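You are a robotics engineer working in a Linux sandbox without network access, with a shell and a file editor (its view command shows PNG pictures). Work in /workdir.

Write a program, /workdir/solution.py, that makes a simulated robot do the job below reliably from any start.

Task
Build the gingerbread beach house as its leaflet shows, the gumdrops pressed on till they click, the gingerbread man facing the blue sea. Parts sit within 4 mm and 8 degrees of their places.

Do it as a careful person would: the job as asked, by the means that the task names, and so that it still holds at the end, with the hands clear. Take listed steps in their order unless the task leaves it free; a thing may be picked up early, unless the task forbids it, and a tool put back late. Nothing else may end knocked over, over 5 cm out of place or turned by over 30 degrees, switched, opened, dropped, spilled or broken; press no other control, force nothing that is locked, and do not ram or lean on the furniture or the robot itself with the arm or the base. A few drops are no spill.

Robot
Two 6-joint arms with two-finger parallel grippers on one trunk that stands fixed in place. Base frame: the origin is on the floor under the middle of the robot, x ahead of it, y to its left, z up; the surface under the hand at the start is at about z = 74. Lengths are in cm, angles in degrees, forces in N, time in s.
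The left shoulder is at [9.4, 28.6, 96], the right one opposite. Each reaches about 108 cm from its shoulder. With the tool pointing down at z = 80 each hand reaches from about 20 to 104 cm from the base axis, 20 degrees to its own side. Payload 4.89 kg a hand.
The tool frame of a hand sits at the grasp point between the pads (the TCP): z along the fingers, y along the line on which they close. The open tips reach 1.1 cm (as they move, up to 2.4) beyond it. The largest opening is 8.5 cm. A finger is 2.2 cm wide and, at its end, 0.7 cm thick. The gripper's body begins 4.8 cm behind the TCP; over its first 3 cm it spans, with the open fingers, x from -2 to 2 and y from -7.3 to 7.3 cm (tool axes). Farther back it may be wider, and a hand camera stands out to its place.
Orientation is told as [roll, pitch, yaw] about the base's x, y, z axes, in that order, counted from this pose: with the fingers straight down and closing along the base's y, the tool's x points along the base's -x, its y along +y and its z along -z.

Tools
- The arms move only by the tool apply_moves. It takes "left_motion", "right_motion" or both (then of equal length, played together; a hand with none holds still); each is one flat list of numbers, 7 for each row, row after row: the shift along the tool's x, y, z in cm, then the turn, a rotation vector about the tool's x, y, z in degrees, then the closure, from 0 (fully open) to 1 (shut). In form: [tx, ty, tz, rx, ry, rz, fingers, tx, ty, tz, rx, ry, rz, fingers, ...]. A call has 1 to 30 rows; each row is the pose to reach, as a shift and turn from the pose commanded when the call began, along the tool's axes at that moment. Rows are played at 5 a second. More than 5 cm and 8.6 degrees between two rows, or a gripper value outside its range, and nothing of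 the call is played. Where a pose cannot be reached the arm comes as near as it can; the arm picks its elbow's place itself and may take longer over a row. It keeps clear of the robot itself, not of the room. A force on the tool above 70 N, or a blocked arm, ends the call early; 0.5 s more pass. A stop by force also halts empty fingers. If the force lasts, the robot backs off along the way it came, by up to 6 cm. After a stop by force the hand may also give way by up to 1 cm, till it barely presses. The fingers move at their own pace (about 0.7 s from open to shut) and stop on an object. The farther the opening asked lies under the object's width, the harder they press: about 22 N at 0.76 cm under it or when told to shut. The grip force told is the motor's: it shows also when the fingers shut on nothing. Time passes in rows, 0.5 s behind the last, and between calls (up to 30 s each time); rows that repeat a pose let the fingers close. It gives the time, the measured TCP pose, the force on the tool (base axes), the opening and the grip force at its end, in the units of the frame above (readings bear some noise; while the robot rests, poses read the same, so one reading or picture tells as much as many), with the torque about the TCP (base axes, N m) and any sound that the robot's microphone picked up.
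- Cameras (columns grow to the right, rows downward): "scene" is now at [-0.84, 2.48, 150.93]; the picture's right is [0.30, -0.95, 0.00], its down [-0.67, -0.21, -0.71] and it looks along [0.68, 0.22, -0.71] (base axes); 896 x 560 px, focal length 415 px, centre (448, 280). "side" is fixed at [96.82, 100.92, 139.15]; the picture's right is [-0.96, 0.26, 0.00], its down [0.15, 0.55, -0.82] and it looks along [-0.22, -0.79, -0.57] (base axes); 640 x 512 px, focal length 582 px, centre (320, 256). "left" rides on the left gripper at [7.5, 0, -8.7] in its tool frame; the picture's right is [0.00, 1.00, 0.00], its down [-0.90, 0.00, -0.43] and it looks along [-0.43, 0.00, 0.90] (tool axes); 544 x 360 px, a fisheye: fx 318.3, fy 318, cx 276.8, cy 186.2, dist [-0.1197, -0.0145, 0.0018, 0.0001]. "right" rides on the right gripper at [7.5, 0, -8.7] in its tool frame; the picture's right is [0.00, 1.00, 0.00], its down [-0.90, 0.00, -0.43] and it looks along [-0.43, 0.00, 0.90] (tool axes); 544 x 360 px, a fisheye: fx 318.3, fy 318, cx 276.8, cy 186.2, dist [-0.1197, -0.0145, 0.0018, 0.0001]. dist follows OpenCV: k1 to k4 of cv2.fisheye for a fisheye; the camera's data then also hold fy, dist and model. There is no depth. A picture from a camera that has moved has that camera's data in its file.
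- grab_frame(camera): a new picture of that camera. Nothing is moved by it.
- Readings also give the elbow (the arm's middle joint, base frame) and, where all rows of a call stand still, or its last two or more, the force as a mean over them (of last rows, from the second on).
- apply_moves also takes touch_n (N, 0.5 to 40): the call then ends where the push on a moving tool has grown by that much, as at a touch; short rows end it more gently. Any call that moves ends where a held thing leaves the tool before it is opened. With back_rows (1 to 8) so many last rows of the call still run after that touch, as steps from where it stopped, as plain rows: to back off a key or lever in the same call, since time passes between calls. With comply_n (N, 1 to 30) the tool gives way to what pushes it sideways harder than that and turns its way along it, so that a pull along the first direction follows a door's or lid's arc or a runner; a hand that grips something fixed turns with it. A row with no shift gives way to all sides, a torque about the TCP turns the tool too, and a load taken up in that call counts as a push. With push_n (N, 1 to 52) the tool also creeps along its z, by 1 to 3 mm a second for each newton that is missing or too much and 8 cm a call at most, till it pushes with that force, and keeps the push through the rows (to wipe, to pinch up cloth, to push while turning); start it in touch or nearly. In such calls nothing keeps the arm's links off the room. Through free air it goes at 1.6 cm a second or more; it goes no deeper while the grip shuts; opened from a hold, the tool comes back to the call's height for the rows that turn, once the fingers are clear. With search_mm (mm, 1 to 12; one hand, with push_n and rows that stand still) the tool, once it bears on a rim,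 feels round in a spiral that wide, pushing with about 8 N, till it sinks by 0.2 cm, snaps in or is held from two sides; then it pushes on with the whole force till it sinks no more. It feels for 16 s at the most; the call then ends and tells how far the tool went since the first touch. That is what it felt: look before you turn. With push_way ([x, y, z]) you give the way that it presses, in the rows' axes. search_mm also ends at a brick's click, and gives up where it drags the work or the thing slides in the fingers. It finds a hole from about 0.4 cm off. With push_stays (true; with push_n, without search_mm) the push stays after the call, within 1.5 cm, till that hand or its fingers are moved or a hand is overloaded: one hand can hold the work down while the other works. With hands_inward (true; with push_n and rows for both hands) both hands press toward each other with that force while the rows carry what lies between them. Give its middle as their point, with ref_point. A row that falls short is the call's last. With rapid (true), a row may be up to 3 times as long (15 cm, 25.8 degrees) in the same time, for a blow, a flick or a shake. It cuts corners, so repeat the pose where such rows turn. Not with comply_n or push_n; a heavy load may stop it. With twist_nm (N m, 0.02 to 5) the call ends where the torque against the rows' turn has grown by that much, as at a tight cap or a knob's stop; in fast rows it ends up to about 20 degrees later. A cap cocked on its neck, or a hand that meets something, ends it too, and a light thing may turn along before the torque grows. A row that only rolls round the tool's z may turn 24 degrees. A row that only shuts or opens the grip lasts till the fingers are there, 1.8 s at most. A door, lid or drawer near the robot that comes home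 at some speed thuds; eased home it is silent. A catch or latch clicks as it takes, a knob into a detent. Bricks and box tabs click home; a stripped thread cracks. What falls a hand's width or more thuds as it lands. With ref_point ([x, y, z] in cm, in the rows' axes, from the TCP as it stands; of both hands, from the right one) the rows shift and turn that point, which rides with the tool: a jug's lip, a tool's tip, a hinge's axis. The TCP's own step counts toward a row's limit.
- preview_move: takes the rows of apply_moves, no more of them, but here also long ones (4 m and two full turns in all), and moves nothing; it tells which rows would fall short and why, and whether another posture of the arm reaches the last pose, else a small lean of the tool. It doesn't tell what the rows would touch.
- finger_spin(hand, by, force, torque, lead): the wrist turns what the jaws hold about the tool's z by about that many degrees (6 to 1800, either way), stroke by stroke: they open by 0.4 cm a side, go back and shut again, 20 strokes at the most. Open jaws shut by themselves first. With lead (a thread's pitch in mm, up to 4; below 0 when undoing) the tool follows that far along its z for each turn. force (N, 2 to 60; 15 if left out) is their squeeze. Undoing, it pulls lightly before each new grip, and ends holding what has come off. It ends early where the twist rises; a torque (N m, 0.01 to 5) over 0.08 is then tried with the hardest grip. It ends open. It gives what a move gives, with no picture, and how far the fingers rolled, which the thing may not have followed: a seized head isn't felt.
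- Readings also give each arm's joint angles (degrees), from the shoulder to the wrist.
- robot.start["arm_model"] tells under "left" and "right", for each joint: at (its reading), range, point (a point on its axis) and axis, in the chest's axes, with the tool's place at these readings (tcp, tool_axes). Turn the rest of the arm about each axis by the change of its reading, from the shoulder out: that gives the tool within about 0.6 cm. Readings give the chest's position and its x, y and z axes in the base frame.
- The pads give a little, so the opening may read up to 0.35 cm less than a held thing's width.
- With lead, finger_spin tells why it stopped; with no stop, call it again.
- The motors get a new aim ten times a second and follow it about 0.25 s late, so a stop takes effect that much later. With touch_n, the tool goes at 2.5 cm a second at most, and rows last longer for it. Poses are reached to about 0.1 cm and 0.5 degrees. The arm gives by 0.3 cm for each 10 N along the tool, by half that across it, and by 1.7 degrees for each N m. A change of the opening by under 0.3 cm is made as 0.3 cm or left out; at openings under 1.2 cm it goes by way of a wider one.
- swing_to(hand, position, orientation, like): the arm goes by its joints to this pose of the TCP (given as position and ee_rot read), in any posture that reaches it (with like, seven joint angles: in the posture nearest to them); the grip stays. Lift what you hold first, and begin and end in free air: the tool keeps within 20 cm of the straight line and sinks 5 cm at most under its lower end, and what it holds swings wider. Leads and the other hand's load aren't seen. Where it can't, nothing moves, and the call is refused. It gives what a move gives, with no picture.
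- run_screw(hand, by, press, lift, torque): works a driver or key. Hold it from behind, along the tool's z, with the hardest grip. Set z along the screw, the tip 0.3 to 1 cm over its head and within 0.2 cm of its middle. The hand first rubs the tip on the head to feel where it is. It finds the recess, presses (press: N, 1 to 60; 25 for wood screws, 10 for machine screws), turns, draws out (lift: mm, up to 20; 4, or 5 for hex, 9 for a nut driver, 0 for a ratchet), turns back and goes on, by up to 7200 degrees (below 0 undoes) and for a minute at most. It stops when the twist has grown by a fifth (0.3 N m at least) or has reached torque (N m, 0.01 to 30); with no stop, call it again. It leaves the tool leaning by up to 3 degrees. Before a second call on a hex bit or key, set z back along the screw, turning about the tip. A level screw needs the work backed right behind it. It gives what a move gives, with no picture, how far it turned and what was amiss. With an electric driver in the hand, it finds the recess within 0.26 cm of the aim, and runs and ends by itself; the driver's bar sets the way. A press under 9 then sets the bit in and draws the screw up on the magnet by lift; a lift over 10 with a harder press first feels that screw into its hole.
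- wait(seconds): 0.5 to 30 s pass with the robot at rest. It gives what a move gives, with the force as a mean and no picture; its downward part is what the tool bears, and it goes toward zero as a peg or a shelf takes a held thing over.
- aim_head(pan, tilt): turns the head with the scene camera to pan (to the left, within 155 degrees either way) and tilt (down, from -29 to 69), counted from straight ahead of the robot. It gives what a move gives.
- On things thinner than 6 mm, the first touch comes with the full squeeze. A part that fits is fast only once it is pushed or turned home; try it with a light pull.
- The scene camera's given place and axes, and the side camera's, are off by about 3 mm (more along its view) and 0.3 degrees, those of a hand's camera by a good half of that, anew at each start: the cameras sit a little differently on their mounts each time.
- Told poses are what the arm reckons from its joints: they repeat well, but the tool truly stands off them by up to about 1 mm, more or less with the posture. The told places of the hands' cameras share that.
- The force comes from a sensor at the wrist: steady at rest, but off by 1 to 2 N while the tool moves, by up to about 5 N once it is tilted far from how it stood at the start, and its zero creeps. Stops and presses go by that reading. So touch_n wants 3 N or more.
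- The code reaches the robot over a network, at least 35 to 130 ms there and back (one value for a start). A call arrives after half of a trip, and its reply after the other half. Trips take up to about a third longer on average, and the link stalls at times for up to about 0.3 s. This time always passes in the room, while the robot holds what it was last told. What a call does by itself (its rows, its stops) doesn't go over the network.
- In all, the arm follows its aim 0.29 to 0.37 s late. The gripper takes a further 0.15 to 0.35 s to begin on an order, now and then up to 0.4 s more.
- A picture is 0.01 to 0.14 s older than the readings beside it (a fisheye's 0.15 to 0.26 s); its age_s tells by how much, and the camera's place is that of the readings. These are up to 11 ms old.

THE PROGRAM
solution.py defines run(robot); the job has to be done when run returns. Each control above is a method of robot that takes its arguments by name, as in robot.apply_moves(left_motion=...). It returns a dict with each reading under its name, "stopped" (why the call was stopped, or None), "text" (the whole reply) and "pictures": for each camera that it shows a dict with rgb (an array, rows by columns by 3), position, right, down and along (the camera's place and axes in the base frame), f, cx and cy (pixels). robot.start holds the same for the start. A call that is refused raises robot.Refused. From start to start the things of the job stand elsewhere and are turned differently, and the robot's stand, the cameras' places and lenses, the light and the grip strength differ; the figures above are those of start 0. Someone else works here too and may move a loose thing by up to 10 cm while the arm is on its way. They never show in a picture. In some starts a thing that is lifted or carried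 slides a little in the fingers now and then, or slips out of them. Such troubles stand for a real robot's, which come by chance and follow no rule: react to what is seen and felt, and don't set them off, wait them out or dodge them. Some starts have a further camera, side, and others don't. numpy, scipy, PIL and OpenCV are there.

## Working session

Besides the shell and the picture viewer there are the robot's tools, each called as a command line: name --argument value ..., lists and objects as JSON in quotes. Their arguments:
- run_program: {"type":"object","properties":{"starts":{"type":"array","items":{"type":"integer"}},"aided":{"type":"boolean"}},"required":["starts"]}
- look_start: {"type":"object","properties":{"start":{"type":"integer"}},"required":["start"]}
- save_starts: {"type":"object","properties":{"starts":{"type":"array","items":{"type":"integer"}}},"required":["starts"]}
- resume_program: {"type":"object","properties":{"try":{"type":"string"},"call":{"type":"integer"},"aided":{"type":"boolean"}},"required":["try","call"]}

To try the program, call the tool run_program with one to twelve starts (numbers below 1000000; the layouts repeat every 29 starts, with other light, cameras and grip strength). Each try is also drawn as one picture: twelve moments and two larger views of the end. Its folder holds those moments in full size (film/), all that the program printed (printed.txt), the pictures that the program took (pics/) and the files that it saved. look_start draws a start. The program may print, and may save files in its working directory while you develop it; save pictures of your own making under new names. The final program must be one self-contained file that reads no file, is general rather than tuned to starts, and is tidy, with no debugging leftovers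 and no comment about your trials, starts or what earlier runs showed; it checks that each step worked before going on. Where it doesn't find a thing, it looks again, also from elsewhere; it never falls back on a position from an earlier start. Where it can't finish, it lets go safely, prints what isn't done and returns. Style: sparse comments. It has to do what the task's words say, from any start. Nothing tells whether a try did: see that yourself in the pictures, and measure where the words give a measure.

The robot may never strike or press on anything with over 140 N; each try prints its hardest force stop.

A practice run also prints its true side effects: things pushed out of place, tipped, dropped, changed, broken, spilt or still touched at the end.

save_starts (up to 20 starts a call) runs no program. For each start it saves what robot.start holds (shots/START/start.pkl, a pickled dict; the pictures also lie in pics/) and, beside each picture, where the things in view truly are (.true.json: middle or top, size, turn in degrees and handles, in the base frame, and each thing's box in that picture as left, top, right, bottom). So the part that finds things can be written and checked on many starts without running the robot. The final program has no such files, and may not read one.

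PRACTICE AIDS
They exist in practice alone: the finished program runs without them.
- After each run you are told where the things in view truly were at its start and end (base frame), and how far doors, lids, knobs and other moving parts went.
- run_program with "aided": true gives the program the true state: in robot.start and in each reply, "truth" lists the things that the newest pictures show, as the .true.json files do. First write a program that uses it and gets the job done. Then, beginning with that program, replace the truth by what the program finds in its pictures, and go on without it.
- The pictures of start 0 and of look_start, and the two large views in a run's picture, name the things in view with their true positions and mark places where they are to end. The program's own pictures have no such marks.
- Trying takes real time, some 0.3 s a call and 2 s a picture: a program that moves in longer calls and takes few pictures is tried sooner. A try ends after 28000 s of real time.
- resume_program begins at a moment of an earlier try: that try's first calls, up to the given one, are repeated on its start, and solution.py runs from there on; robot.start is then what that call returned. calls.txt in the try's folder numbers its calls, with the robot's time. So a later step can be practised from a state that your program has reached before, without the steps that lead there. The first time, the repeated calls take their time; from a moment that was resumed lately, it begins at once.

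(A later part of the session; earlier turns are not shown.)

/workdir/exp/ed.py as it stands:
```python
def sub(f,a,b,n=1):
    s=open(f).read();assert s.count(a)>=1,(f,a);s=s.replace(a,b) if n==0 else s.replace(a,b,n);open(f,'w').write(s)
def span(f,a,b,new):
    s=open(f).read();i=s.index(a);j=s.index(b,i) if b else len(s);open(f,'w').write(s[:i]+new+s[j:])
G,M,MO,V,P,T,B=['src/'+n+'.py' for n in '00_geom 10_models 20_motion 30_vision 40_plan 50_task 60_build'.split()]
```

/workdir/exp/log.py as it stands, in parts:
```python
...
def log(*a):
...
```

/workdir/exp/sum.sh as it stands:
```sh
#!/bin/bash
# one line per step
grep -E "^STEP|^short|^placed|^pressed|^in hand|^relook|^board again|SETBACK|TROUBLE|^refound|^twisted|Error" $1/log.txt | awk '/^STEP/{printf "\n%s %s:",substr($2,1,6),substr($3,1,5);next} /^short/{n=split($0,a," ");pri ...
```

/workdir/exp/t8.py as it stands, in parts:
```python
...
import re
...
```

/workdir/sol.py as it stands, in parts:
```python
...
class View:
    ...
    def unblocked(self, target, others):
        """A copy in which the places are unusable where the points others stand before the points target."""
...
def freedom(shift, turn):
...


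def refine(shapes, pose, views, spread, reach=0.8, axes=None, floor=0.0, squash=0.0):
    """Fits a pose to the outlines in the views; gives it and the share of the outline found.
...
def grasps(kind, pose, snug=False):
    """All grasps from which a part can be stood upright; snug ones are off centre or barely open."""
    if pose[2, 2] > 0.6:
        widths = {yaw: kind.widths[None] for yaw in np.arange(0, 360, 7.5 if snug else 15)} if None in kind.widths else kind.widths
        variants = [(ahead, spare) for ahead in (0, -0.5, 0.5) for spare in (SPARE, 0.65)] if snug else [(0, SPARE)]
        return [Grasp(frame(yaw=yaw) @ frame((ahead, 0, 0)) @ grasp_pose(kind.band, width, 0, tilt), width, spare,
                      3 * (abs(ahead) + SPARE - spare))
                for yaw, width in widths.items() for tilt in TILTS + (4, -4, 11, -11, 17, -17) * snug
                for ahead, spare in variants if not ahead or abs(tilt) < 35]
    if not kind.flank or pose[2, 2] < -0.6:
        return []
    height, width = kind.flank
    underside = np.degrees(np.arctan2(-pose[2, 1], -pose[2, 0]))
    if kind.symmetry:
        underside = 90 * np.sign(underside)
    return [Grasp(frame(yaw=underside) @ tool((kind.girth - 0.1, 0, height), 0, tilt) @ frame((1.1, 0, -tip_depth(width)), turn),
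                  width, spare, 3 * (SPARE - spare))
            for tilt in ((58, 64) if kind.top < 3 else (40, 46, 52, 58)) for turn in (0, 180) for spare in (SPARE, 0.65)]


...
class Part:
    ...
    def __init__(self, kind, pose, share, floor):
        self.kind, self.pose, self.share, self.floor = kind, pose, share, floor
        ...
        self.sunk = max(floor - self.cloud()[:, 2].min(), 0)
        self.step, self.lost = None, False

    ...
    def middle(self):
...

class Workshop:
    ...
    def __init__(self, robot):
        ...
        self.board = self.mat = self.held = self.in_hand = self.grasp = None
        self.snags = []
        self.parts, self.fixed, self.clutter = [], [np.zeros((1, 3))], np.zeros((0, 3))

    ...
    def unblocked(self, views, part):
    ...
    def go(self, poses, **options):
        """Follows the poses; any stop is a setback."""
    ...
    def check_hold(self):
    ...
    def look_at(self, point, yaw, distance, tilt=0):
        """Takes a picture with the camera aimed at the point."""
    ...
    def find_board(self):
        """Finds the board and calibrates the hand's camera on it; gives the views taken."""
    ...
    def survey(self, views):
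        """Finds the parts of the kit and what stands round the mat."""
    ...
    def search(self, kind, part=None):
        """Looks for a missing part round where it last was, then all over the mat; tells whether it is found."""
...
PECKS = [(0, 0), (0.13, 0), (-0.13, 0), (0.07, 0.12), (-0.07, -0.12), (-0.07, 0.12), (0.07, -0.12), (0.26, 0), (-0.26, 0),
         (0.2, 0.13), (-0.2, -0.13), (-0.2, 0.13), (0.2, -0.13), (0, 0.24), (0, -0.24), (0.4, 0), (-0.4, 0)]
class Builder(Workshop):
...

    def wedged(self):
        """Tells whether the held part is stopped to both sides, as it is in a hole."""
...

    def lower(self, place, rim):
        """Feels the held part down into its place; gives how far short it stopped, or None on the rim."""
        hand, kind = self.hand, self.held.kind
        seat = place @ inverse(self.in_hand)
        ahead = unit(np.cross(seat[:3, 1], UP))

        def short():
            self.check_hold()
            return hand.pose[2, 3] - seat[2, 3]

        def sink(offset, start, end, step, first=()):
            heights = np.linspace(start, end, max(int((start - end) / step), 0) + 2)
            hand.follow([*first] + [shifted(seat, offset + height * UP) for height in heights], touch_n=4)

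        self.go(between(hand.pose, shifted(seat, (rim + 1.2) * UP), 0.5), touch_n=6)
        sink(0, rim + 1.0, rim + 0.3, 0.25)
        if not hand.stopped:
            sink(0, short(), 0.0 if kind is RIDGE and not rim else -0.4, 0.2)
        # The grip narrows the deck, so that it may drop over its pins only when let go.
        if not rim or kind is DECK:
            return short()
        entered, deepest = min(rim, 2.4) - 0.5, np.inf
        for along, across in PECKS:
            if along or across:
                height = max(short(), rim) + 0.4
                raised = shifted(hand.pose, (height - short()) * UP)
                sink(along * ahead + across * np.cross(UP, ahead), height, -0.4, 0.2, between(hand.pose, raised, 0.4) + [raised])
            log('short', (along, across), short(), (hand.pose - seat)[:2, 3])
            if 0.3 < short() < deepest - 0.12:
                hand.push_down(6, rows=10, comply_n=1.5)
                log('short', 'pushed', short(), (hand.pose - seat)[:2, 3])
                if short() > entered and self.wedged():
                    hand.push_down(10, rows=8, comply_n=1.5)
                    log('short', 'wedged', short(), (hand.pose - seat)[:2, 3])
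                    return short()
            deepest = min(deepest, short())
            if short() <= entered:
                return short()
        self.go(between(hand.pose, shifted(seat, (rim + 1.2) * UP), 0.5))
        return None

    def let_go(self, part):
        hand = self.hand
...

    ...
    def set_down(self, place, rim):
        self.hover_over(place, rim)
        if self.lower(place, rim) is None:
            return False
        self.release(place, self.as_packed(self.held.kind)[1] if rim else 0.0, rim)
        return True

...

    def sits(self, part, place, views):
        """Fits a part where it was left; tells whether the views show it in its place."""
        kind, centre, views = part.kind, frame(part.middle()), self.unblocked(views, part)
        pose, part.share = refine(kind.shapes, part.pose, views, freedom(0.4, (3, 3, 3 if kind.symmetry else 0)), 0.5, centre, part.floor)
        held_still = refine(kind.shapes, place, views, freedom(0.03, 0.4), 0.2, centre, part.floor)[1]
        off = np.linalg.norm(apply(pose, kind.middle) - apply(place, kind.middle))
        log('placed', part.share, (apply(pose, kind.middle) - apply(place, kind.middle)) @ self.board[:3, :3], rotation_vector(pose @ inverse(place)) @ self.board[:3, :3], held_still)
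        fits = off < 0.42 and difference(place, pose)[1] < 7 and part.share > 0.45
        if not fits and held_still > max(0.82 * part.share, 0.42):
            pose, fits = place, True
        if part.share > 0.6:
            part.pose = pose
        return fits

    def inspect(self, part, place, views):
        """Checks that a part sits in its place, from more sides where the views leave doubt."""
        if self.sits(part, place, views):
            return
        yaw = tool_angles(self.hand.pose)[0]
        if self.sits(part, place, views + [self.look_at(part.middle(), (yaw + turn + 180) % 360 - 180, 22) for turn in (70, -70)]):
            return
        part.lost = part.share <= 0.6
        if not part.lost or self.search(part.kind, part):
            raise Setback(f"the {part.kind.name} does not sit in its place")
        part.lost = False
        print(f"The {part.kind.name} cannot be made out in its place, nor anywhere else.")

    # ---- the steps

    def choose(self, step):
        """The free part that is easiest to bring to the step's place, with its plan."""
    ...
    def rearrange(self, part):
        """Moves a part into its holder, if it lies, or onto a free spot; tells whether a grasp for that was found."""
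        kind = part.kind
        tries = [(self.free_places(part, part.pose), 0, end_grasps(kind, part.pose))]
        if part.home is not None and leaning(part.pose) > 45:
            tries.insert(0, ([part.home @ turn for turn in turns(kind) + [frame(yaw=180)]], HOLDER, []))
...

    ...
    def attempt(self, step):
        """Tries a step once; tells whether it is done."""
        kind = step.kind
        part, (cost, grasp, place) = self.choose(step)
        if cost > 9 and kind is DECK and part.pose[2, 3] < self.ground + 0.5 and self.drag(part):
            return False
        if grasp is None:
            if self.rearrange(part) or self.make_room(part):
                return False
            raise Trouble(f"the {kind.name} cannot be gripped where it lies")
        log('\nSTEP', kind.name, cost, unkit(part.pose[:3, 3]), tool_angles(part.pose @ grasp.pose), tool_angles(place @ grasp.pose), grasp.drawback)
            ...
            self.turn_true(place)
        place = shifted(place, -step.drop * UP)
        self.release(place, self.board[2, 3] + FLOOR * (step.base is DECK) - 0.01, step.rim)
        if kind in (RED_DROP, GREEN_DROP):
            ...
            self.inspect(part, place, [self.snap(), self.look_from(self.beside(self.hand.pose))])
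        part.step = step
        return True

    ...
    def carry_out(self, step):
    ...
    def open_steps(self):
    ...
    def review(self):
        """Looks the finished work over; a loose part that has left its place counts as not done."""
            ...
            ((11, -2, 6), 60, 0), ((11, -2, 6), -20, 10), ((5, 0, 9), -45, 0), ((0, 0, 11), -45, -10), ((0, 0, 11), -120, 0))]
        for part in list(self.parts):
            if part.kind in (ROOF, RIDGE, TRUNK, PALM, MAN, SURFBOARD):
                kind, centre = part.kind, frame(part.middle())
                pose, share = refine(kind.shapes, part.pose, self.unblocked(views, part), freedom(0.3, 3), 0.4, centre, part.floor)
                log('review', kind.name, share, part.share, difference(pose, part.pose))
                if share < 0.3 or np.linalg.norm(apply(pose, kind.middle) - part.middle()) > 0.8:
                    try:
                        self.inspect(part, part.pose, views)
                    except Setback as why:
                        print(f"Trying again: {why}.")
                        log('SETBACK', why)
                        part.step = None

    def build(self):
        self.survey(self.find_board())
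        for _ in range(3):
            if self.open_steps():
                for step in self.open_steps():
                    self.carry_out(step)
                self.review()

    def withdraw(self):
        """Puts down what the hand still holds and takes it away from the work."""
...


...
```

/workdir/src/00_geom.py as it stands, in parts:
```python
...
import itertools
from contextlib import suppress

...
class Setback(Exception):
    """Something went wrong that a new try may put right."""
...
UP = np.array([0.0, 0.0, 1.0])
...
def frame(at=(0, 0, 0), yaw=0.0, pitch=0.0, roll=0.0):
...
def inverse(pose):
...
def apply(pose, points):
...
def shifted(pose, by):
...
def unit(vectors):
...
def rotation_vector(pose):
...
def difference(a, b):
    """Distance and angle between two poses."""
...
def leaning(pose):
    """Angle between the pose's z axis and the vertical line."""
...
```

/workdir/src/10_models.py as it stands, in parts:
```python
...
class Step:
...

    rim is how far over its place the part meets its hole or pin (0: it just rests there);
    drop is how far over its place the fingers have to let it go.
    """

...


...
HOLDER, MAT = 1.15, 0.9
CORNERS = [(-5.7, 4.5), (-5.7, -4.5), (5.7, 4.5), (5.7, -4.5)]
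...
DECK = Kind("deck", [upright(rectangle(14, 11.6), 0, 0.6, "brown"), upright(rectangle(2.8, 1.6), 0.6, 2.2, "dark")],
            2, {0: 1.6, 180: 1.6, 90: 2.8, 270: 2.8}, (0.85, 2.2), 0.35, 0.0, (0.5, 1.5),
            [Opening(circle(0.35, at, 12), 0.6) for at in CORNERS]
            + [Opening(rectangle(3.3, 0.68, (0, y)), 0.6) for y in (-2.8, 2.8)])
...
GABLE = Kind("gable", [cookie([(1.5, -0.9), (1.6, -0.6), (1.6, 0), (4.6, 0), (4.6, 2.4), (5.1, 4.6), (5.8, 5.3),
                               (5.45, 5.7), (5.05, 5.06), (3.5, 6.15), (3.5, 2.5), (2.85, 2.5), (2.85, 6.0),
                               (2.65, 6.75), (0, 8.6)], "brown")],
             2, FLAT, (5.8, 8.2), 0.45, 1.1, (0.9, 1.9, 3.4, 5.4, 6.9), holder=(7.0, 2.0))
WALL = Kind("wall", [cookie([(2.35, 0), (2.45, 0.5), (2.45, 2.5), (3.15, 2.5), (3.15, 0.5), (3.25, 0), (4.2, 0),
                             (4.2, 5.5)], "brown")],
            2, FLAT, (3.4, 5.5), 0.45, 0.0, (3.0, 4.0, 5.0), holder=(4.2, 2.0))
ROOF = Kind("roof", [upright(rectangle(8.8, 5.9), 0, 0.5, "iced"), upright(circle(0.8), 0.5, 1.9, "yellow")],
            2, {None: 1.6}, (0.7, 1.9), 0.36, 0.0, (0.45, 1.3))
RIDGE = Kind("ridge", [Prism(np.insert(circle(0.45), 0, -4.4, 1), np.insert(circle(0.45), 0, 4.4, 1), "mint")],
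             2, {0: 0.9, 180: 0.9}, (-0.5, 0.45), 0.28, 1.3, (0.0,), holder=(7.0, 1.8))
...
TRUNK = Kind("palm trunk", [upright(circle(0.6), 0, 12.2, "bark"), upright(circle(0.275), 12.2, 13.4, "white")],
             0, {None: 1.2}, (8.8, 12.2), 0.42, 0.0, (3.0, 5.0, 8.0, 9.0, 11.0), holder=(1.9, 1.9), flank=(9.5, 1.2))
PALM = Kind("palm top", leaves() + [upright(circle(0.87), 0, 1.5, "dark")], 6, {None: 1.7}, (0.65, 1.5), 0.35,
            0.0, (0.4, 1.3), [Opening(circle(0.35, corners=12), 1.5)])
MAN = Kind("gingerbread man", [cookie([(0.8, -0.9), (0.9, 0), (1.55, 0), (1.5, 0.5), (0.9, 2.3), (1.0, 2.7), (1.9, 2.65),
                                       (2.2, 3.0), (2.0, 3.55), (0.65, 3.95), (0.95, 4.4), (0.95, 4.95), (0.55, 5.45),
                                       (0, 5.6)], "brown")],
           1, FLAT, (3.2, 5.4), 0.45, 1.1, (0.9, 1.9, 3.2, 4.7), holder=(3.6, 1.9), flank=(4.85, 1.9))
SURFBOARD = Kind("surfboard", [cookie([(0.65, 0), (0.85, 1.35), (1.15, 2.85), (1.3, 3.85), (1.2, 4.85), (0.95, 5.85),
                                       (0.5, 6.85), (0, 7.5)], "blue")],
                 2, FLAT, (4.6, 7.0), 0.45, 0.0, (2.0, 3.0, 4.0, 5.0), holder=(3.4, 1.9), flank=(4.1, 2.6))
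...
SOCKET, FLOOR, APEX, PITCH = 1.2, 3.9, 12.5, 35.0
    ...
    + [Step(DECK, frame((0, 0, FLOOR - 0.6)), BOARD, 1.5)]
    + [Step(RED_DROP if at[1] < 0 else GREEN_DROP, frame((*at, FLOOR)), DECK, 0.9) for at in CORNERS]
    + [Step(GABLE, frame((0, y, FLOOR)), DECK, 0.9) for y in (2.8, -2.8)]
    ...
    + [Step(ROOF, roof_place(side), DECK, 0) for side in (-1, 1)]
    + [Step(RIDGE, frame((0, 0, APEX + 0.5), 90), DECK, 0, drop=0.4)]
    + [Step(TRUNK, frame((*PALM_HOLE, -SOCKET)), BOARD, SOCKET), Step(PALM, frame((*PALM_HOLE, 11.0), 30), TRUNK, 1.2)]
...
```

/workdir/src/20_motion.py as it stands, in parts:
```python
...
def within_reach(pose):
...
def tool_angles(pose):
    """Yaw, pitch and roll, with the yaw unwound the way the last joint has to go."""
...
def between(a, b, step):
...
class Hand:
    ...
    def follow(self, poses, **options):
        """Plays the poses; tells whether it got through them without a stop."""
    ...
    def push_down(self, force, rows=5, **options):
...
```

```bash
cd /workdir; awk '/STEP surfboard/{f=1} f' runs/020_start191/log.txt | cut -c1-170 | head -34
```

```text
STEP surfboard 2.3 [18.67,-5.94,75.02] [45.72,8.0,0.0] [45.0,7.96,0.0] 0.0
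  #419 t740/1153 29  [17.59,2.05,89.83] F [0.3,0.2,0.5] w 3.48 0.1   
  #420 pic left 119
  #421 t742/1156 5  [17.78,-5.93,87.91] F [-0.1,0.3,0.0] w 3.48 0.1   
  #422 pic left 120
relook 0.87 0.92 0.72 [-0.02,-0.08,0.0] [-0.03,-0.01,0.41]
  #423 t744/1158 3  [18.11,-5.98,85.65] F [0.0,0.6,0.6] w 1.79 0.1   
  #424 t746/1160 9 t5 [18.53,-5.86,82.2] F [0.0,0.2,0.5] w 1.79 0.0   
at grasp [-0.07,-0.01,-0.01]
  #425 t748/1162 3  [18.53,-5.86,82.2] F [0.0,0.3,0.6] w 0.52 29.1   
  #426 t750/1165 6  [18.1,-5.87,87.48] F [0.0,0.4,0.1] w 0.52 28.4   held [-0.47,0.0,4.96] y-180 t0
  #427 t752/1168 7  [3.25,2.45,88.42] F [0.2,0.5,0.2] w 0.52 28.8   held [-0.47,-0.03,5.0] y-180 t0
  #428 pic left 121
board again 0.5 [0.0,-0.01,0.0]
  #429 t755/1171 7 t6 [3.83,2.51,84.98] F [0.5,-0.2,0.7] w 0.52 27.9   held [-0.49,0.04,4.96] y-180 t0
  #430 t756/1174 4 t4 [3.77,2.4,84.07] F [-0.2,0.5,0.7] w 0.52 28.4   held [-0.5,0.0,4.95] y-180 t0
  #431 t758/1178 11 t4 [3.79,2.45,84.03] F [-0.3,-0.3,1.3] w 0.52 29.0 TOUCH4  held [-0.43,-0.04,4.92] y-180 t0
short (0, 0) 1.45 [-0.02,0.0]
  #432 t761/1186 10 p6c1.5 [3.76,2.53,84.01] F [-1.2,0.2,5.6] w 0.52 29.0   held [-0.43,0.02,5.0] y-180 t1
short pushed 1.43 [0.06,-0.04]
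  #433 t762/1192 5 t4 [3.75,2.33,84.03] F [0.3,-1.8,5.8] w 0.52 28.0   held [-0.5,-0.08,5.01] y-180 t1
  #434 t764/1197 7 t4 [3.74,2.5,84.0] F [-0.1,0.0,3.2] w 0.52 28.3 TOUCH5  held [-0.47,0.03,4.88] y-180 t0
  #435 t765/1201 2  [3.73,2.5,84.0] F [-0.2,0.1,4.5] w 0.52 27.9   held [-0.47,0.04,4.88] y-180 t1
  #436 t768/1208 16 t4 [3.74,2.48,84.0] F [-0.4,0.1,1.2] w 0.52 28.1 TOUCH8  held [-0.47,-0.04,4.88] y-180 t0
short (0.13, 0) 1.42 [0.04,0.01]
  #437 t770/1214 16 t4 [3.85,2.45,84.01] F [0.5,0.6,1.1] w 0.52 28.5 TOUCH9  held [-0.46,-0.02,4.89] y-180 t0
short (-0.13, 0) 1.43 [-0.06,-0.04]
  #438 t772/1220 16 t4 [3.76,2.33,84.02] F [0.1,-0.4,1.0] w 0.52 28.1 TOUCH9  held [-0.49,-0.08,4.9] y-180 t1
short [0.07,0.12] 1.44 [-0.08,0.1]
  #439 t775/1228 16 t4 [3.78,2.6,84.01] F [0.3,0.1,1.5] w 0.52 27.7 TOUCH9  held [-0.44,-0.03,5.0] y-180 t0
short [-0.07,-0.12] 1.43 [0.1,-0.1]
  #440 t777/1234 16 t4 [3.87,2.36,84.01] F [0.8,-0.4,1.2] w 0.52 28.2 TOUCH9  held [-0.46,-0.03,4.99] y-180 t0
short [-0.07,0.12] 1.43 [-0.14,0.0]
  #441 t780/1241 16 t4 [3.69,2.56,84.01] F [-0.3,-0.1,1.3] w 0.52 28.6 TOUCH9  held [-0.44,0.02,4.9] y-180 t1
```

```bash
cd /workdir; cat exp/ends.py; for f in runs/0{15,16,20}*/log.txt; do if grep -q "STEP surfboard" $f; then echo $f $(grep "END surf" $f) $(awk '/STEP surfboard/{f=1} f' $f | grep -E "^(short|placed|pressed)" | cut -c1-70 | head -5); fi; done
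```

```text
import sys,re,glob,numpy as np
NOM={'stilt':[(a,b,78.3) for a in(-5.7,5.7) for b in(-4.5,4.5)],'deck':[(0,0,80.8)],'gable':[(0,2.8,84.25),(0,-2.8,84.25)],'wall':[(3.2,0,83.15),(-3.2,0,83.15)],'roof':[(3.13,0,88.0),(-3.13,0,88.0)],'candy':[(0,0,89.5)],'trunk':[(-12.6*-1,2.6,82)],'top':[(12.6,2.6,88.25)],'surfboard':[(9.6,-6.8,79.05)],'man':[(13.4,-4.4,78.65)]}
for r in sys.argv[1:]:
    out=[];n=0;rows=[]
    for l in open(r+'/log.txt'):
        m=re.match(r'END (.*) (\[.*\]) (\S+) (\S+)',l)
        if m: rows.append((m[1].split()[-1],np.array(eval(m[2])),float(m[3]),float(m[4])))
    sh=np.array([-4.95,-4.95,0])*(int(r.split('start')[1])%29==6)
    for k,p,y,t in rows:
        d=min((p-sh-q for q in NOM[k]),key=np.linalg.norm);n+=1
        sym={'top':60,'man':360,'stilt':1,'trunk':1}.get(k,180);y0={'wall':135,'top':135,'man':-135}.get(k,45);dy=(y-y0+sym/2)%sym-sym/2
        dt=0 if k=='candy' else t-35*(k=='roof')
        if np.linalg.norm(d)>.19 or abs(dy)>3.5 or abs(dt)>2.5: out.append(f"{k}{np.round(d,2).tolist()}y{dy:.0f}t{dt:.0f}".replace(' ',''))
    print(r[5:],n,' '.join(out[:7]))
runs/015_start148/log.txt short (0, 0) 0.02 [0.01,0.0] placed 0.69 [-0.12,-0.37,-0.18] [3.62,0.27,1.47] placed 0.82 [0.09,0.07,0.09] [2.13,-1.46,0.75]
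runs/015_start150/log.txt short (0, 0) 0.01 [-0.03,0.06] placed 0.53 [-0.07,-0.05,-0.13] [0.71,-0.18,-1.57]
runs/015_start151/log.txt short (0, 0) -0.01 [-0.01,0.0] placed 0.84 [0.08,0.0,0.02] [-0.48,-0.75,-0.22]
runs/015_start155/log.txt short (0, 0) 0.02 [-0.03,-0.06] placed 0.85 [0.02,0.0,-0.01] [-0.22,-0.88,-0.71]
runs/015_start156/log.txt short (0, 0) 0.02 [-0.01,-0.03] placed 0.82 [-0.02,0.39,0.02] [-3.26,0.5,-2.68]
runs/016_start175/log.txt short (0, 0) -0.02 [0.02,0.0] placed 0.9 [-0.01,0.03,-0.05] [-0.18,-0.95,0.0] 0.79
runs/016_start183/log.txt short (0, 0) 0.04 [-0.05,-0.02] placed 0.78 [0.0,0.11,-0.05] [0.38,0.5,-1.96] 0.66
runs/016_start188/log.txt short (0, 0) 0.05 [-0.05,-0.04] placed 0.7 [0.0,0.03,-0.15] [0.6,-0.31,-0.02] 0.73
runs/016_start194/log.txt short (0, 0) 0.04 [-0.02,0.0] placed 0.9 [-0.02,0.01,0.06] [0.16,-1.16,0.31] 0.77
runs/020_start182/log.txt short (0, 0) -0.01 [0.03,0.02] placed 0.69 [-0.01,0.03,-0.17] [-0.6,-0.96,-1.48] 0.67
runs/020_start186/log.txt short (0, 0) 0.05 [0.03,-0.05] placed 0.46 [-0.02,-0.71,-0.27] [1.8,-0.32,-0.27] 0.19 placed 0.66 [-0.08,-0.65,-0.16] [8.19,-0.49,0.44] 0.24 short (0, 0) -0.11 [0.01,-0.03] placed 0.89 [-0.08,0.1,-0.04] [0.54,-0.16,-0.66] 0.73
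runs/020_start187/log.txt short (0, 0) 0.02 [-0.04,-0.02] placed 0.81 [0.01,-0.03,0.0] [1.22,-0.85,-0.09] 0.8
runs/020_start189/log.txt short (0, 0) 0.01 [-0.07,0.04] placed 0.9 [0.0,0.0,0.02] [0.46,-0.71,-0.05] 0.84
runs/020_start191/log.txt short (0, 0) 1.45 [-0.02,0.0] short pushed 1.43 [0.06,-0.04] short (0.13, 0) 1.42 [0.04,0.01] short (-0.13, 0) 1.43 [-0.06,-0.04] short [0.07,0.12] 1.44 [-0.08,0.1]
runs/020_start192/log.txt short (0, 0) 0.02 [-0.02,0.01] placed 0.76 [0.02,0.36,-0.04] [-3.57,-1.18,-1.67] 0.29
runs/020_start193/log.txt short (0, 0) 0.02 [0.0,0.02] placed 0.79 [-0.01,0.02,-0.03] [-0.99,-1.33,-0.42] 0.75
```

```bash
cd /workdir; python3 exp/ends.py runs/020_* runs/016_start1{75,83,88,94}; grep -h "END.*surf" runs/020_*/log.txt;  awk '/STEP surfboard/{f=1} f' runs/020_start186/log.txt | cut -c1-150 | head -22;  awk '/STEP surfboard/{f=1} f' runs/020_start192/log.txt | cut -c1-150 | head -22
```

```text
020_start182 16 
020_start186 16 
020_start187 16 
020_start189 16 
020_start190 16 gable[-22.73,-5.81,-4.45]y0t0 wall[-19.53,-17.81,-5.55]y-90t0 roof[-3.48,-18.8,-12.2]y0t-35 gable[-22.66,-10.41,-4.45]y0t0 wall[-19.46,-22.4,-5.55]y-90t0 roof[-0.55,-18.8,-12.2]y0t-35 candy[-13.97,-18.8,-13.3]y0t0
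020_start191 16 roof[-0.05,-0.2,0.0]y1t0 surfboard[14.69,-8.53,-0.45]y0t0
020_start192 16 roof[0.12,-0.2,0.0]y0t0 roof[0.37,0.08,0.2]y0t7 candy[0.32,0.16,-0.1]y0t0 surfboard[-0.02,0.38,-0.05]y0t5
020_start193 16 wall[0.02,0.23,-0.05]y0t0 wall[0.12,0.16,-0.05]y0t0
016_start175 16 
016_start183 16 wall[0.02,0.23,-0.05]y1t0
016_start188 16 top[0.09,0.03,-0.05]y-6t0
016_start194 16 
END cookie surfboard [9.51,-6.77,79.0] -136.0 0
END cookie surfboard [9.58,-6.7,79.0] -135.0 0
END cookie surfboard [9.58,-6.85,79.1] -135.0 1
END cookie surfboard [9.58,-6.85,79.0] -135.0 0
END cookie surfboard [24.29,-15.19,78.6] -135.0 0
END cookie surfboard [24.29,-15.33,78.6] -135.0 0
END cookie surfboard [9.58,-6.42,79.0] -135.0 5
END cookie surfboard [9.51,-6.77,79.1] -135.0 1
STEP surfboard 1.86 [18.75,-5.89,74.98] [45.7,8.0,0.0] [45.03,8.03,-0.06] 0.0
  #459 t811/1312 29  [17.69,2.14,89.86] F [0.2,-0.2,0.2] w 3.49 0.1   
  #460 pic left 131
  #461 t812/1314 5  [17.8,-5.89,87.78] F [0.1,-0.5,0.0] w 3.49 0.1   
  #462 pic left 132
relook 0.87 0.89 0.74 [-0.01,-0.03,-0.01] [-0.02,0.01,-0.58]
  #463 t814/1316 3  [18.14,-5.86,85.63] F [-0.1,-0.6,0.4] w 1.8 0.1   
  #464 t816/1318 9 t5 [18.63,-5.84,82.16] F [0.0,-0.7,0.6] w 1.8 0.0   
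at grasp [-0.02,0.02,-0.02]
  #465 t818/1320 3  [18.62,-5.85,82.15] F [0.1,-0.7,0.5] w 0.5 24.4   
  #466 t820/1322 6  [18.13,-5.9,87.39] F [0.1,-0.4,-0.2] w 0.5 25.2   held [-0.46,-0.01,3.46] y-180 t0
  #467 t822/1325 7  [3.34,2.43,88.37] F [0.4,-0.7,0.1] w 0.5 24.5   held [-0.36,-0.02,3.45] y-180 t1
  #468 pic left 133
board again 0.52 [0.0,0.0,0.0]
  #469 t825/1328 8 t6 [3.92,2.43,84.85] F [-0.2,-0.5,0.4] w 0.5 24.7   held [-0.38,-0.03,3.43] y-180 t1
  #470 t826/1330 4 t4 [3.86,2.47,84.04] F [0.1,-0.6,0.7] w 0.5 24.5   held [-0.42,-0.06,3.52] y-180 t0
  #471 t829/1336 11 t4 [3.9,2.54,82.53] F [-0.5,-0.7,1.4] w 0.5 24.3 TOUCH11  held [-0.41,0.02,3.41] y-180 t1
short (0, 0) 0.05 [0.03,-0.05]
  #472 t831/1341 3  [3.9,2.54,82.53] F [-0.1,-0.5,0.6] w 1.8 0.0   
  #473 t833/1347 7  [3.1,2.47,88.15] F [-0.2,-0.6,0.0] w 1.8 0.0   
  #474 pic left 134
  #475 t835/1349 5  [3.06,-5.55,90.12] F [-0.2,-0.4,0.1] w 1.8 0.1   
STEP surfboard 1.25 [18.73,-5.85,74.79] [45.92,8.0,0.0] [45.05,7.99,-0.03] 0.0
  #452 t788/1250 29  [17.59,2.13,89.69] F [-0.5,-0.1,0.6] w 3.47 0.0   
  #453 pic left 127
  #454 t790/1253 5  [17.78,-5.88,87.6] F [-1.2,0.1,0.4] w 3.47 0.1   
  #455 pic left 128
relook 0.84 0.84 0.74 [-0.01,0.03,-0.03] [0.0,0.02,-1.19]
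  #456 t791/1254 3  [18.02,-5.89,85.47] F [-0.8,0.0,0.8] w 1.79 0.1   
  #457 t794/1256 9 t5 [18.58,-5.85,81.91] F [-0.5,-0.3,0.9] w 1.79 0.0   
at grasp [-0.01,0.03,0.02]
  #458 t795/1259 3  [18.58,-5.85,81.91] F [-0.7,-0.2,0.9] w 0.47 36.0   
  #459 t797/1261 6  [18.14,-5.9,87.21] F [-0.9,-0.7,0.1] w 0.47 35.5   held [-0.36,0.05,3.29] y-180 t0
  #460 t799/1264 7  [3.42,2.51,88.11] F [-0.7,-0.2,0.8] w 0.47 35.9   held [-0.34,-0.02,3.29] y-180 t0
  #461 pic left 129
board again 0.55 [0.0,0.0,0.0]
  #462 t802/1267 7 t6 [3.84,2.62,84.69] F [-1.0,-0.3,0.7] w 0.47 35.7   held [-0.27,0.03,3.28] y-180 t0
  #463 t803/1269 4 t4 [3.9,2.45,83.85] F [-1.3,0.0,0.8] w 0.47 36.2   held [-0.32,0.0,3.24] y-180 t0
  #464 t806/1273 11 t4 [3.9,2.48,82.33] F [-0.5,0.0,1.2] w 0.47 36.1 TOUCH11  held [-0.33,0.03,3.32] y-180 t0
short (0, 0) 0.02 [-0.02,0.01]
  #465 t808/1277 3  [3.9,2.48,82.34] F [-0.7,-0.2,0.7] w 1.79 0.1   
  #466 t810/1281 7  [3.05,2.43,87.94] F [-0.8,0.0,0.4] w 1.79 0.1   
  #467 pic left 130
  #468 t812/1283 5  [3.17,-5.55,89.98] F [-1.1,-0.1,0.7] w 1.79 0.0   
```

```bash
cd /workdir; cat > exp/placed.py <<'E'
import re,sys,collections,numpy as np
D=collections.defaultdict(list)
for f in sys.argv[1:]:
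    for l in open(f+'/log.txt'):
        if l.startswith('STEP'): name=re.match(r'STEP (\D+)',l)[1].strip()
        if l.startswith('placed'):
            p=l.split()
            if len(p)>4: D[name].append((float(p[1]),np.hypot(*eval(p[2])[:2]),eval(p[2])[2],np.linalg.norm(eval(p[3])),float(p[4])))
for k,v in D.items():
    v=np.array(v);o=np.argsort(-v[:,1])[:4]
    print(k,len(v),'share min %.2f'%v[:,0].min(),'z %.2f %.2f'%(v[:,2].min(),v[:,2].max()),'ang %.1f'%v[:,3].max(),' | '.join('%.2f s%.2f h%.2f'%(v[i,1],v[i,0],v[i,4]) for i in o))
E
python3 exp/placed.py runs/016* runs/020*; grep -h "^review" runs/020*/log.txt | sort | awk '{print}' | cut -c1-70 | head -50
```

```text
stilt 64 share min 0.80 z -0.18 0.03 ang 1.4 0.11 s0.87 h0.80 | 0.09 s0.81 h0.76 | 0.08 s0.87 h0.78 | 0.08 s0.88 h0.80
deck 15 share min 0.62 z -0.26 0.11 ang 2.6 0.21 s0.72 h0.68 | 0.13 s0.67 h0.70 | 0.12 s0.72 h0.69 | 0.11 s0.77 h0.75
gable 27 share min 0.42 z -0.41 -0.01 ang 1.6 0.35 s0.81 h0.58 | 0.28 s0.75 h0.76 | 0.24 s0.76 h0.77 | 0.22 s0.84 h0.77
wall 27 share min 0.45 z -0.21 0.47 ang 2.8 0.32 s0.71 h0.39 | 0.32 s0.53 h0.58 | 0.32 s0.55 h0.46 | 0.31 s0.62 h0.46
roof 25 share min 0.58 z -0.07 0.52 ang 8.9 0.30 s0.73 h0.81 | 0.27 s0.73 h0.80 | 0.26 s0.75 h0.85 | 0.26 s0.76 h0.84
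ridge 12 share min 0.80 z -0.06 0.17 ang 1.0 0.38 s0.81 h0.15 | 0.09 s0.81 h0.78 | 0.09 s0.88 h0.85 | 0.06 s0.85 h0.86
palm trunk 12 share min 0.74 z -0.13 0.03 ang 0.2 0.08 s0.76 h0.72 | 0.07 s0.81 h0.77 | 0.07 s0.74 h0.72 | 0.04 s0.84 h0.83
palm top 12 share min 0.69 z -0.09 0.14 ang 6.2 0.10 s0.71 h0.70 | 0.09 s0.77 h0.76 | 0.07 s0.75 h0.73 | 0.07 s0.70 h0.68
gingerbread man 13 share min 0.10 z -0.45 -0.09 ang 1.8 0.55 s0.20 h0.07 | 0.51 s0.10 h0.02 | 0.16 s0.64 h0.51 | 0.12 s0.68 h0.55
surfboard 12 share min 0.46 z -0.27 0.06 ang 8.2 0.71 s0.46 h0.19 | 0.65 s0.66 h0.24 | 0.36 s0.76 h0.29 | 0.13 s0.89 h0.73
review gingerbread man 0.57 0.78 [0.11,1.44]
review gingerbread man 0.63 0.82 [0.1,1.11]
review gingerbread man 0.64 0.83 [0.08,1.16]
review gingerbread man 0.66 0.82 [0.12,1.12]
review gingerbread man 0.69 0.88 [0.05,0.45]
review gingerbread man 0.72 0.88 [0.05,0.66]
review palm top 0.62 0.72 [0.15,0.45]
review palm top 0.64 0.72 [0.12,0.82]
review palm top 0.64 0.77 [0.06,0.85]
review palm top 0.66 0.71 [0.14,0.43]
review palm top 0.66 0.77 [0.02,0.52]
review palm top 0.67 0.75 [0.05,0.36]
review palm trunk 0.77 0.84 [0.04,0.21]
review palm trunk 0.81 0.82 [0.05,0.26]
review palm trunk 0.85 0.79 [0.04,0.27]
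review palm trunk 0.86 0.84 [0.06,0.38]
review palm trunk 0.89 0.87 [0.04,0.28]
review palm trunk 0.92 0.83 [0.06,0.22]
review ridge 0.62 0.81 [0.05,0.23]
review ridge 0.66 0.8 [0.11,0.89]
review ridge 0.7 0.82 [0.07,0.37]
review ridge 0.7 0.86 [0.05,0.03]
review ridge 0.72 0.83 [0.1,0.27]
review ridge 0.79 0.88 [0.07,0.53]
review roof 0.67 0.86 [0.38,2.81]
review roof 0.67 0.87 [0.06,1.76]
review roof 0.7 0.75 [0.1,2.74]
review roof 0.71 0.76 [0.06,2.07]
review roof 0.72 0.72 [0.09,3.71]
review roof 0.72 0.88 [0.07,1.13]
review roof 0.74 0.66 [0.36,0.71]
review roof 0.74 0.75 [0.07,0.49]
review roof 0.74 0.86 [0.08,1.43]
review roof 0.75 0.67 [0.14,1.46]
review roof 0.76 0.73 [0.07,1.03]
review roof 0.76 0.78 [0.08,0.71]
review surfboard 0.64 0.76 [0.12,1.17]
review surfboard 0.66 0.89 [0.07,0.99]
review surfboard 0.69 0.69 [0.09,1.03]
review surfboard 0.71 0.79 [0.15,1.23]
review surfboard 0.73 0.81 [0.09,0.58]
review surfboard 0.74 0.9 [0.08,1.07]
```

```bash
cd /workdir; for r in runs/020_start18[67] runs/020_start19[23]; do awk '/STEP (red|green)/{f=1} /STEP gable/{f=0} f' $r/log.txt | grep -E "^(short|pressed)" | cut -c1-48 | tr '\n' ';'; echo; done; sh exp/sum.sh runs/020_start190 | cut -c1-260 | tail -12; cat exp/t14.py | head -60
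```

```text
short (0, 0) 0.06 [0.03,0.05];pressed 0.0 snap;short (0, 0) 0.19 [0.11,-0.02];pressed -0.05 snap;short (0, 0) 0.12 [0.03,0.02];pressed -0.03 snap;short (0, 0) 0.11 [0.09,0.04];pressed -0.04 snap;
short (0, 0) 0.15 [0.02,-0.03];pressed 0.02 snap;short (0, 0) 0.13 [-0.01,-0.03];pressed 0.01 snap;short (0, 0) 0.21 [0.0,0.07];pressed 0.02 snap;short (0, 0) 0.2 [0.01,0.01];pressed 0.02 snap;
short (0, 0) 0.2 [-0.02,-0.03];pressed 0.17 snap;short (0, 0) 0.23 [0.0,-0.03];pressed 0.1 snap;short (0, 0) 0.33 [0.01,0.05];short pushed -0.05 [0.01,-0.03];pressed 0.07 snap;short (0, 0) 0.19 [-0.01,0.03];pressed 0.11 snap;
short (0, 0) 0.92 [-0.02,-0.02];short pushed 0.91 [-0.07,-0.03];short (0.13, 0) 0.19 [0.16,0.04];pressed 0.13 snap;short (0, 0) 0.17 [0.04,-0.01];pressed 0.06 snap;short (0, 0) 0.89 [0.03,-0.01];short pushed 0.35 [0.03,0.04];pressed 0.11 snap;short (0, 0) 0.2 [0.02,-0.01];pressed 0.08 snap;

stilt 0.48: R0.92/0.93/0.78 s-0.17 P0.9[-0.02,-0.05,-0.07]
stilt 0.05: R0.93/0.92/0.82 s-0.13 P0.85[-0.06,0.03,-0.18]
stilt 0.03: R0.9/0.93/0.84 s0.78 s-0.1 P0.88[0.02,0.02,-0.07]
stilt 0.07: R0.91/0.91/0.82 s-0.15 P0.91[0.04,0.04,-0.09]
deck 2.31: R0.73/0.81/0.62 H0.79[0.05,0.02,-0.1][-0.14,0.18,0.01] P0.72[0.18,-0.11,0.05]
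green gumdr: R0.91/0.89/0.86 s0.95 s0.92 s0.17 p-0.09snap
red gumdr: R0.95/0.95/0.92 s0.93 s0.92 s0.15 p-0.08snap
green gumdr: R0.91/0.92/0.85 s0.87 s0.08 p-0.07snap
red gumdr: R0.89/0.89/0.86 | SETBACK the fingers missed the red gumdrop | refound red gumdrop 0.91 [25.06,-18.04,74.89] 58.55 86.54
red gumdr: R0.89/0.89/0.91 | SETBACK the fingers missed the red gumdrop | refound red gumdrop 0.89 [24.94,-17.57,74.85] 56.44 84.57
red gumdr: R0.88/0.86/0.89 | SETBACK the red gumdrop left the fingers | TROUBLE the red gumdrop is nowhere to be seen
from fake import *
NAMES={'candy stilt':STILT,'cookie surfboard':SURFBOARD,'gingerbread deck':DECK,'gingerbread gable':GABLE,'gingerbread man':MAN,'gingerbread roof':ROOF,'gingerbread wall':WALL,'palm top':PALM,'palm trunk':TRUNK,'ridge candy':RIDGE}
def fromtruth(s):
    b=builder(122 if s==6 else 157);b.parts=[];b.fixed=b.fixed[:1]
    for t in truth(s):
        k=NAMES[t['name']];P=frame(t['centre'],t['yaw']+90*(k is RIDGE and t['size'][0]<2))@frame(-k.middle)
        p=S.Part(k,P,.8,b.as_packed(k)[1]);b.parts.append(p)
        if p.home is not None: b.fixed.append(apply(P,k.holder))
    return b
if __name__=='__main__':
  for s in range(29):
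    b=fromtruth(s);b.parts=[p for p in b.parts if p.kind is not STILT]
    st=STEPS[4];p,(c,g,goal)=b.choose(st)
    print(s,unkit(p.middle())[:2].round(1),round((heading(p.pose)+135+90)%180-90),round(np.linalg.norm(p.middle()[:2]-SHOULDER[:2]),1),round(c,1),None if g is None else (np.round(tool_angles(p.pose@g.pose)[:2]).tolist(),g.width,g.drawback))
```

```bash
cd /workdir; cp -r src src_v3; PYTHONPATH=exp python3 - <<'E'
from ed import *
# ridge: more clearance; gumdrops planned a little high
sub(M,"DECK, 0, drop=0.4)]","DECK, 0, drop=0.65)]")
sub(M,"frame((*at, FLOOR)), DECK, 0.9) for at in CORNERS]","frame((*at, FLOOR)), DECK, 0.65, drop=0.25) for at in CORNERS]")
sub(M,'''    rim is how far over its place the part meets its hole or pin (0: it just rests there);
    drop is how far over its place the fingers have to let it go.
''','''    drop is how far over its place the fingers may have to let it go; rim is how far over
    that height the part meets its hole or pin (0: it just rests there).
''')
span(B,"    def wedged(self):","    def let_go(self, part):",'''    def lower(self, place, rim):
        """Feels the held part down into its place; gives how far short it stopped, or None on the rim."""
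        hand, kind = self.hand, self.held.kind
        seat = place @ inverse(self.in_hand)
        ahead = unit(np.cross(seat[:3, 1], UP))
        entered = min(rim, 2.4) - 0.45

        def short():
            self.check_hold()
            return hand.pose[2, 3] - seat[2, 3]

        def sink(along, across, start, end=-0.4):
            offset, raised = along * ahead + across * np.cross(UP, ahead), shifted(hand.pose, (start - short()) * UP)
            rise = between(hand.pose, raised, 0.4) + [raised] if start > short() else []
            heights = np.linspace(start, end, max(int((start - end) / 0.2), 0) + 2)
            hand.follow(rise + [shifted(seat, offset + height * UP) for height in heights], touch_n=4)
            log('short', (along, across), short(), (hand.pose - seat)[:2, 3])

        def coax():
            if short() > min(entered, 0.3):
                hand.push_down(6, rows=10, comply_n=1.5)
                log('short', 'pushed', short(), (hand.pose - seat)[:2, 3])

        arrived = hand.follow(between(hand.pose, shifted(seat, (rim + 1.2) * UP), 0.5), touch_n=6)
        sink(0, 0, short() + (-0.2 if arrived else 0.6), rim + 0.3)
        if not hand.stopped:
            sink(0, 0, short(), 0.0 if kind is RIDGE and not rim else -0.4)
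        if short() > rim + 2.2:
            return None
        # The grip narrows the deck, so that it may drop over its pins only when let go.
        if not rim or kind is DECK:
            return short()
        coax()
        if short() > entered and kind is not WALL:
            # The face beside the hole tells how far the part has slid down in the fingers.
            sink(0, 0.5, short() + rim + 0.4)
            seat = shifted(seat, max(short() - rim, 0) * UP)
            self.in_hand = inverse(seat) @ place
        deepest = np.inf
        for along, across in PECKS:
            if short() > entered:
                sink(along, across, max(short(), rim) + 0.4)
                if short() < deepest - 0.12:
                    coax()
                deepest = min(deepest, short())
        return short() if short() <= entered else None

''')
sub(B,'''        if self.lower(place, rim) is None:
            return False
''','''        if self.lower(place, rim) is None:
            self.go(between(self.hand.pose, within_reach(shifted(self.hand.pose, 2 * UP)), 0.5))
            return False
''')
sub(B,'''        place = shifted(place, -step.drop * UP)
''','''        place, short = shifted(place, -step.drop * UP), short + step.drop
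''')
E
grep -n "flank" src/*.py
```

```text
src/10_models.py:114:    flank is the height and width at which it is gripped when it has fallen over.
src/10_models.py:117:    def __init__(self, name, solids, symmetry, widths, band, squeeze, stand, cuts, openings=(), holder=None, flank=None):
src/10_models.py:120:        self.stand, self.cuts, self.flank = stand, cuts, flank
src/10_models.py:127:        self.topples = bool(flank) or high[2] > 4 * high[1]
src/10_models.py:153:    return Kind(colour + " gumdrop", solids, 0, {None: 1.75}, (0.25, 1.1), 0.42, 0.0, (0.5,), flank=(2.05, 1.75))
src/10_models.py:160:             0, {None: 1.4}, (2.3, 4.5), 0.55, 0.0, (3.2, 4.2), holder=(2.0, 2.0), flank=(4.1, 1.4))
src/10_models.py:179:             0, {None: 1.2}, (8.8, 12.2), 0.42, 0.0, (3.0, 5.0, 8.0, 9.0, 11.0), holder=(1.9, 1.9), flank=(9.5, 1.2))
src/10_models.py:185:           1, FLAT, (3.2, 5.4), 0.45, 1.1, (0.9, 1.9, 3.2, 4.7), holder=(3.6, 1.9), flank=(4.85, 1.9))
src/10_models.py:188:                 2, FLAT, (4.6, 7.0), 0.45, 0.0, (2.0, 3.0, 4.0, 5.0), holder=(3.4, 1.9), flank=(4.1, 2.6))
src/40_plan.py:43:    if not kind.flank or pose[2, 2] < -0.6:
src/40_plan.py:45:    height, width = kind.flank
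```

```bash
cd /workdir; PYTHONPATH=exp python3 - <<'E'
from ed import *
sub(M,"DECK, 0.65, drop=0.25)","DECK, 0.6, drop=0.3)")
sub(M,"flank=(2.05, 1.75)","flank=(1.82, 1.72)")
sub(P,"(58, 64) if kind.top < 3","(61, 65) if kind.top < 3")
sub(B,'''        def short():
            self.check_hold()
            return hand.pose[2, 3] - seat[2, 3]

        def sink(along, across, start, end=-0.4):
            offset, raised = along * ahead + across * np.cross(UP, ahead), shifted(hand.pose, (start - short()) * UP)
            rise = between(hand.pose, raised, 0.4) + [raised] if start > short() else []
            heights = np.linspace(start, end, max(int((start - end) / 0.2), 0) + 2)
''','''        def short():
            self.check_hold()
            return hand.pose[2, 3] - seat[2, 3] - slid

        def sink(along, across, start, end=-0.4):
            offset, raised = along * ahead + across * np.cross(UP, ahead), shifted(hand.pose, (start - short()) * UP)
            rise = between(hand.pose, raised, 0.4) + [raised] if start > short() else []
            heights = np.linspace(start + slid, end, max(int((start + slid - end) / 0.2), 0) + 2)
''')
sub(B,"        entered = min(rim, 2.4) - 0.45\n","        entered, slid = min(rim, 2.4) - 0.45, 0.0\n")
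sub(B,'''            seat = shifted(seat, max(short() - rim, 0) * UP)
            self.in_hand = inverse(seat) @ place
''','''            slid = max(short() - rim, 0)
            self.in_hand = inverse(shifted(seat, slid * UP)) @ place
''')
span(B,"    def sits(self","    # ---- the steps",'''    def sits(self, part, place, views):
        """Fits a part where it was left; tells whether the views show it in its place."""
        kind, centre, views = part.kind, frame(part.middle()), self.unblocked(views, part)
        pose, part.share = refine(kind.shapes, part.pose, views, freedom(0.4, (3, 3, 3 if kind.symmetry else 0)), 0.5, centre, part.floor)
        held_still = refine(kind.shapes, place, views, freedom(0.03, 0.4), 0.2, centre, part.floor)[1]
        off = apply(pose, kind.middle) - apply(place, kind.middle)
        log('placed', part.share, off @ self.board[:3, :3], rotation_vector(pose @ inverse(place)) @ self.board[:3, :3], held_still)
        slack = 0.42 if kind in (DECK, GABLE, WALL) else min(0.28 + 0.05 * self.misfits[kind], 0.42)
        fits = np.hypot(*off[:2]) < slack and abs(off[2]) < 0.42 and difference(place, pose)[1] < 6 and part.share > 0.45
        if not fits and held_still > max(0.82 * part.share, 0.42):
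            pose, fits = place, True
        if part.share > 0.6:
            part.pose = pose
        return fits

    def inspect(self, part, place, views):
        """Checks that a part sits in its place, from more sides where the views leave doubt."""
        if self.sits(part, place, views):
            return
        yaw = tool_angles(self.hand.pose)[0]
        if self.sits(part, place, views + [self.look_at(part.middle(), (yaw + turn + 180) % 360 - 180, 22) for turn in (70, -70)]):
            return
        part.lost = part.share <= 0.6
        if not part.lost or self.search(part.kind, part):
            self.misfits[part.kind] += 1
            raise Setback(f"the {part.kind.name} does not sit in its place")
        part.lost = False
        print(f"The {part.kind.name} cannot be made out in its place, nor anywhere else.")

''')
sub(T,"        self.snags = []\n","        self.snags, self.misfits = [], Counter()\n")
sub(G,"from contextlib","from collections import Counter\nfrom contextlib")
sub(T,"        self.step, self.lost = None, False","        self.step, self.place, self.lost = None, None, False")
sub(B,"        part.step = step\n        return True","        part.step, part.place = step, place\n        return True")
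span(B,"        for part in list(self.parts):\n            if part.kind in (ROOF","    def withdraw",'''        for part in list(self.parts):
            if part.kind in (ROOF, RIDGE, TRUNK, PALM, MAN, SURFBOARD):
                log('review', part.kind.name)
                try:
                    self.inspect(part, part.place, views)
                except Setback as why:
                    print(f"Trying again: {why}.")
                    log('SETBACK', why)
                    part.step = None

    def build(self):
        self.survey(self.find_board())
        for _ in range(3):
            if self.open_steps():
                while self.open_steps():
                    self.carry_out(self.open_steps()[0])
                self.review()

''')
sub(B,'''        kind = step.kind
        part, (cost, grasp, place) = self.choose(step)
''','''        kind = step.kind
        for ridge in (part for part in self.parts if part.kind is RIDGE and kind is ROOF and not part.lost):
            if ridge.pose[2, 3] > self.ground + APEX:
                ridge.step = None
                if self.rearrange(ridge):
                    return False
        part, (cost, grasp, place) = self.choose(step)
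''')
sub(B,'''        """Moves a part into its holder, if it lies, or onto a free spot; tells whether a grasp for that was found."""''','''        """Moves a part back into its holder or onto a free spot; tells whether a grasp for that was found."""''')
sub(B,"        if part.home is not None and leaning(part.pose) > 45:","        if part.home is not None and not part.floor - self.ground < HOLDER + 0.2 > 0:") if 0 else None
sub(B,"        if part.home is not None and leaning(part.pose) > 45:","        if part.home is not None and difference(part.home, part.pose)[0] > 1:")
E
sed -n 1,60p exp/fake.py
```

```text
# survey + planner dry run on saved pictures
import sys,os;sys.path.insert(0,'/workdir');sys.path.insert(0,'/workdir/exp')
from t8 import *
import sol as S
def fmt(x):
    if isinstance(x,(list,tuple)) and x and all(isinstance(a,(float,np.floating)) for a in x): x=np.array(x)
    return str((np.round(x,2)+0.).tolist()).replace(' ','') if isinstance(x,(np.ndarray,np.floating,float)) else str(x)
def lg(*a):
    if os.environ.get('V') or a[0]=='icing': print(' '.join(map(fmt,a)))
S.log=lg;S.unkit=unkit
cal=pickle.load(open('exp/cal.pkl','rb'))
K={s.kind.name:s.kind for s in S.STEPS}
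def builder(s,fresh=False):
    b=S.Builder.__new__(S.Builder);b.held=None;b.snags=[]
    if s not in cal:
        run=sorted(r for r in glob.glob(f'runs/*_start{s}') if len(glob.glob(r+'/pics/*left.png'))>26 and open(r+'/log.txt').read().count('found deck'))[-1]
        L,B,view=loadrun(run);w=view(2,8.5);cal[s]=(B,inverse(w.told)@w.pose);pickle.dump(cal,open('exp/cal.pkl','wb'))
    b.board,fix=cal[s];b.ground=b.board[2,3]-1.6
    b.parts=[];b.fixed=[apply(b.board,BOARD.cloud)];f=f'exp/state{s}.pkl'
    if os.path.exists(f) and not fresh:
        P,b.fixed,b.mat,b.clutter=pickle.load(open(f,'rb'));b.parts=[S.Part(K[n],p,sh,fl) for n,p,sh,fl in P];return b
    if s<128: V=views(f'runs/008_start{s}',b.board)
    else:
        run=sorted(r for r in glob.glob(f'runs/*_start{s}') if len(glob.glob(r+'/pics/*left.png'))>26 and open(r+'/log.txt').read().count('found deck'))[-1]
        L,B,view=loadrun(run);V=[view(n,8.5) for n in range(2,29)]
    for v in V: v.pose=v.told@fix
    c=b.board@frame((4,-9.3,0));c[2,3]=b.ground
    b.mat=Slices(V,c,84,48).mat(b.ground)
    sides=np.roll(b.mat,-1,0)-b.mat;L=np.linalg.norm(sides,axis=1);long=sides[L.argmax()]
    c=frame((*b.mat.mean(0),b.ground),np.degrees(np.arctan2(long[1],long[0])))
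    if c[0,1]<0: c=c@frame(yaw=180)
    b.scan_mat=lambda v:(Slices(V,c,L.max()+14,L.min()+14),L.max(),L.min())
    b.survey(V)
    pickle.dump(([(p.kind.name,p.pose,p.share,p.floor) for p in b.parts],b.fixed,b.mat,b.clutter),open(f,'wb'));return b
if __name__=='__main__':
  for s in map(int,sys.argv[1:]):
    t=time.time();b=builder(s,os.environ.get('F'));out=[];print(s,'survey',round(time.time()-t),len(b.parts),'minshare',round(min(p.share for p in b.parts),2),[(p.kind.name[:5],round(leaning(p.pose))) for p in b.parts if leaning(p.pose)>3]);t=time.time()
    for st in S.STEPS:
        p,(cost,g,goal)=b.choose(st);kind=st.kind
        if g is None:
            pl=b.free_places(p,p.pose);c2,g2,goal2=b.plan(p,pl,0,S.end_grasps(kind,p.pose))
            out.append(kind.name+f' NONE({c2:.1f})');goal=b.board@st.place
        else: out.append(f"{kind.name[:4]} {cost:.1f}{'*'*(g.drawback>0)} {np.round(tool_angles(p.pose@g.pose)[:2]).astype(int).tolist()}>{np.round(tool_angles(goal@g.pose)[:2]).astype(int).tolist()}".replace(', ',','))
        p.pose=goal;p.step=st
    print(s,len(b.clutter),round(time.time()-t),' | '.join(out))
```

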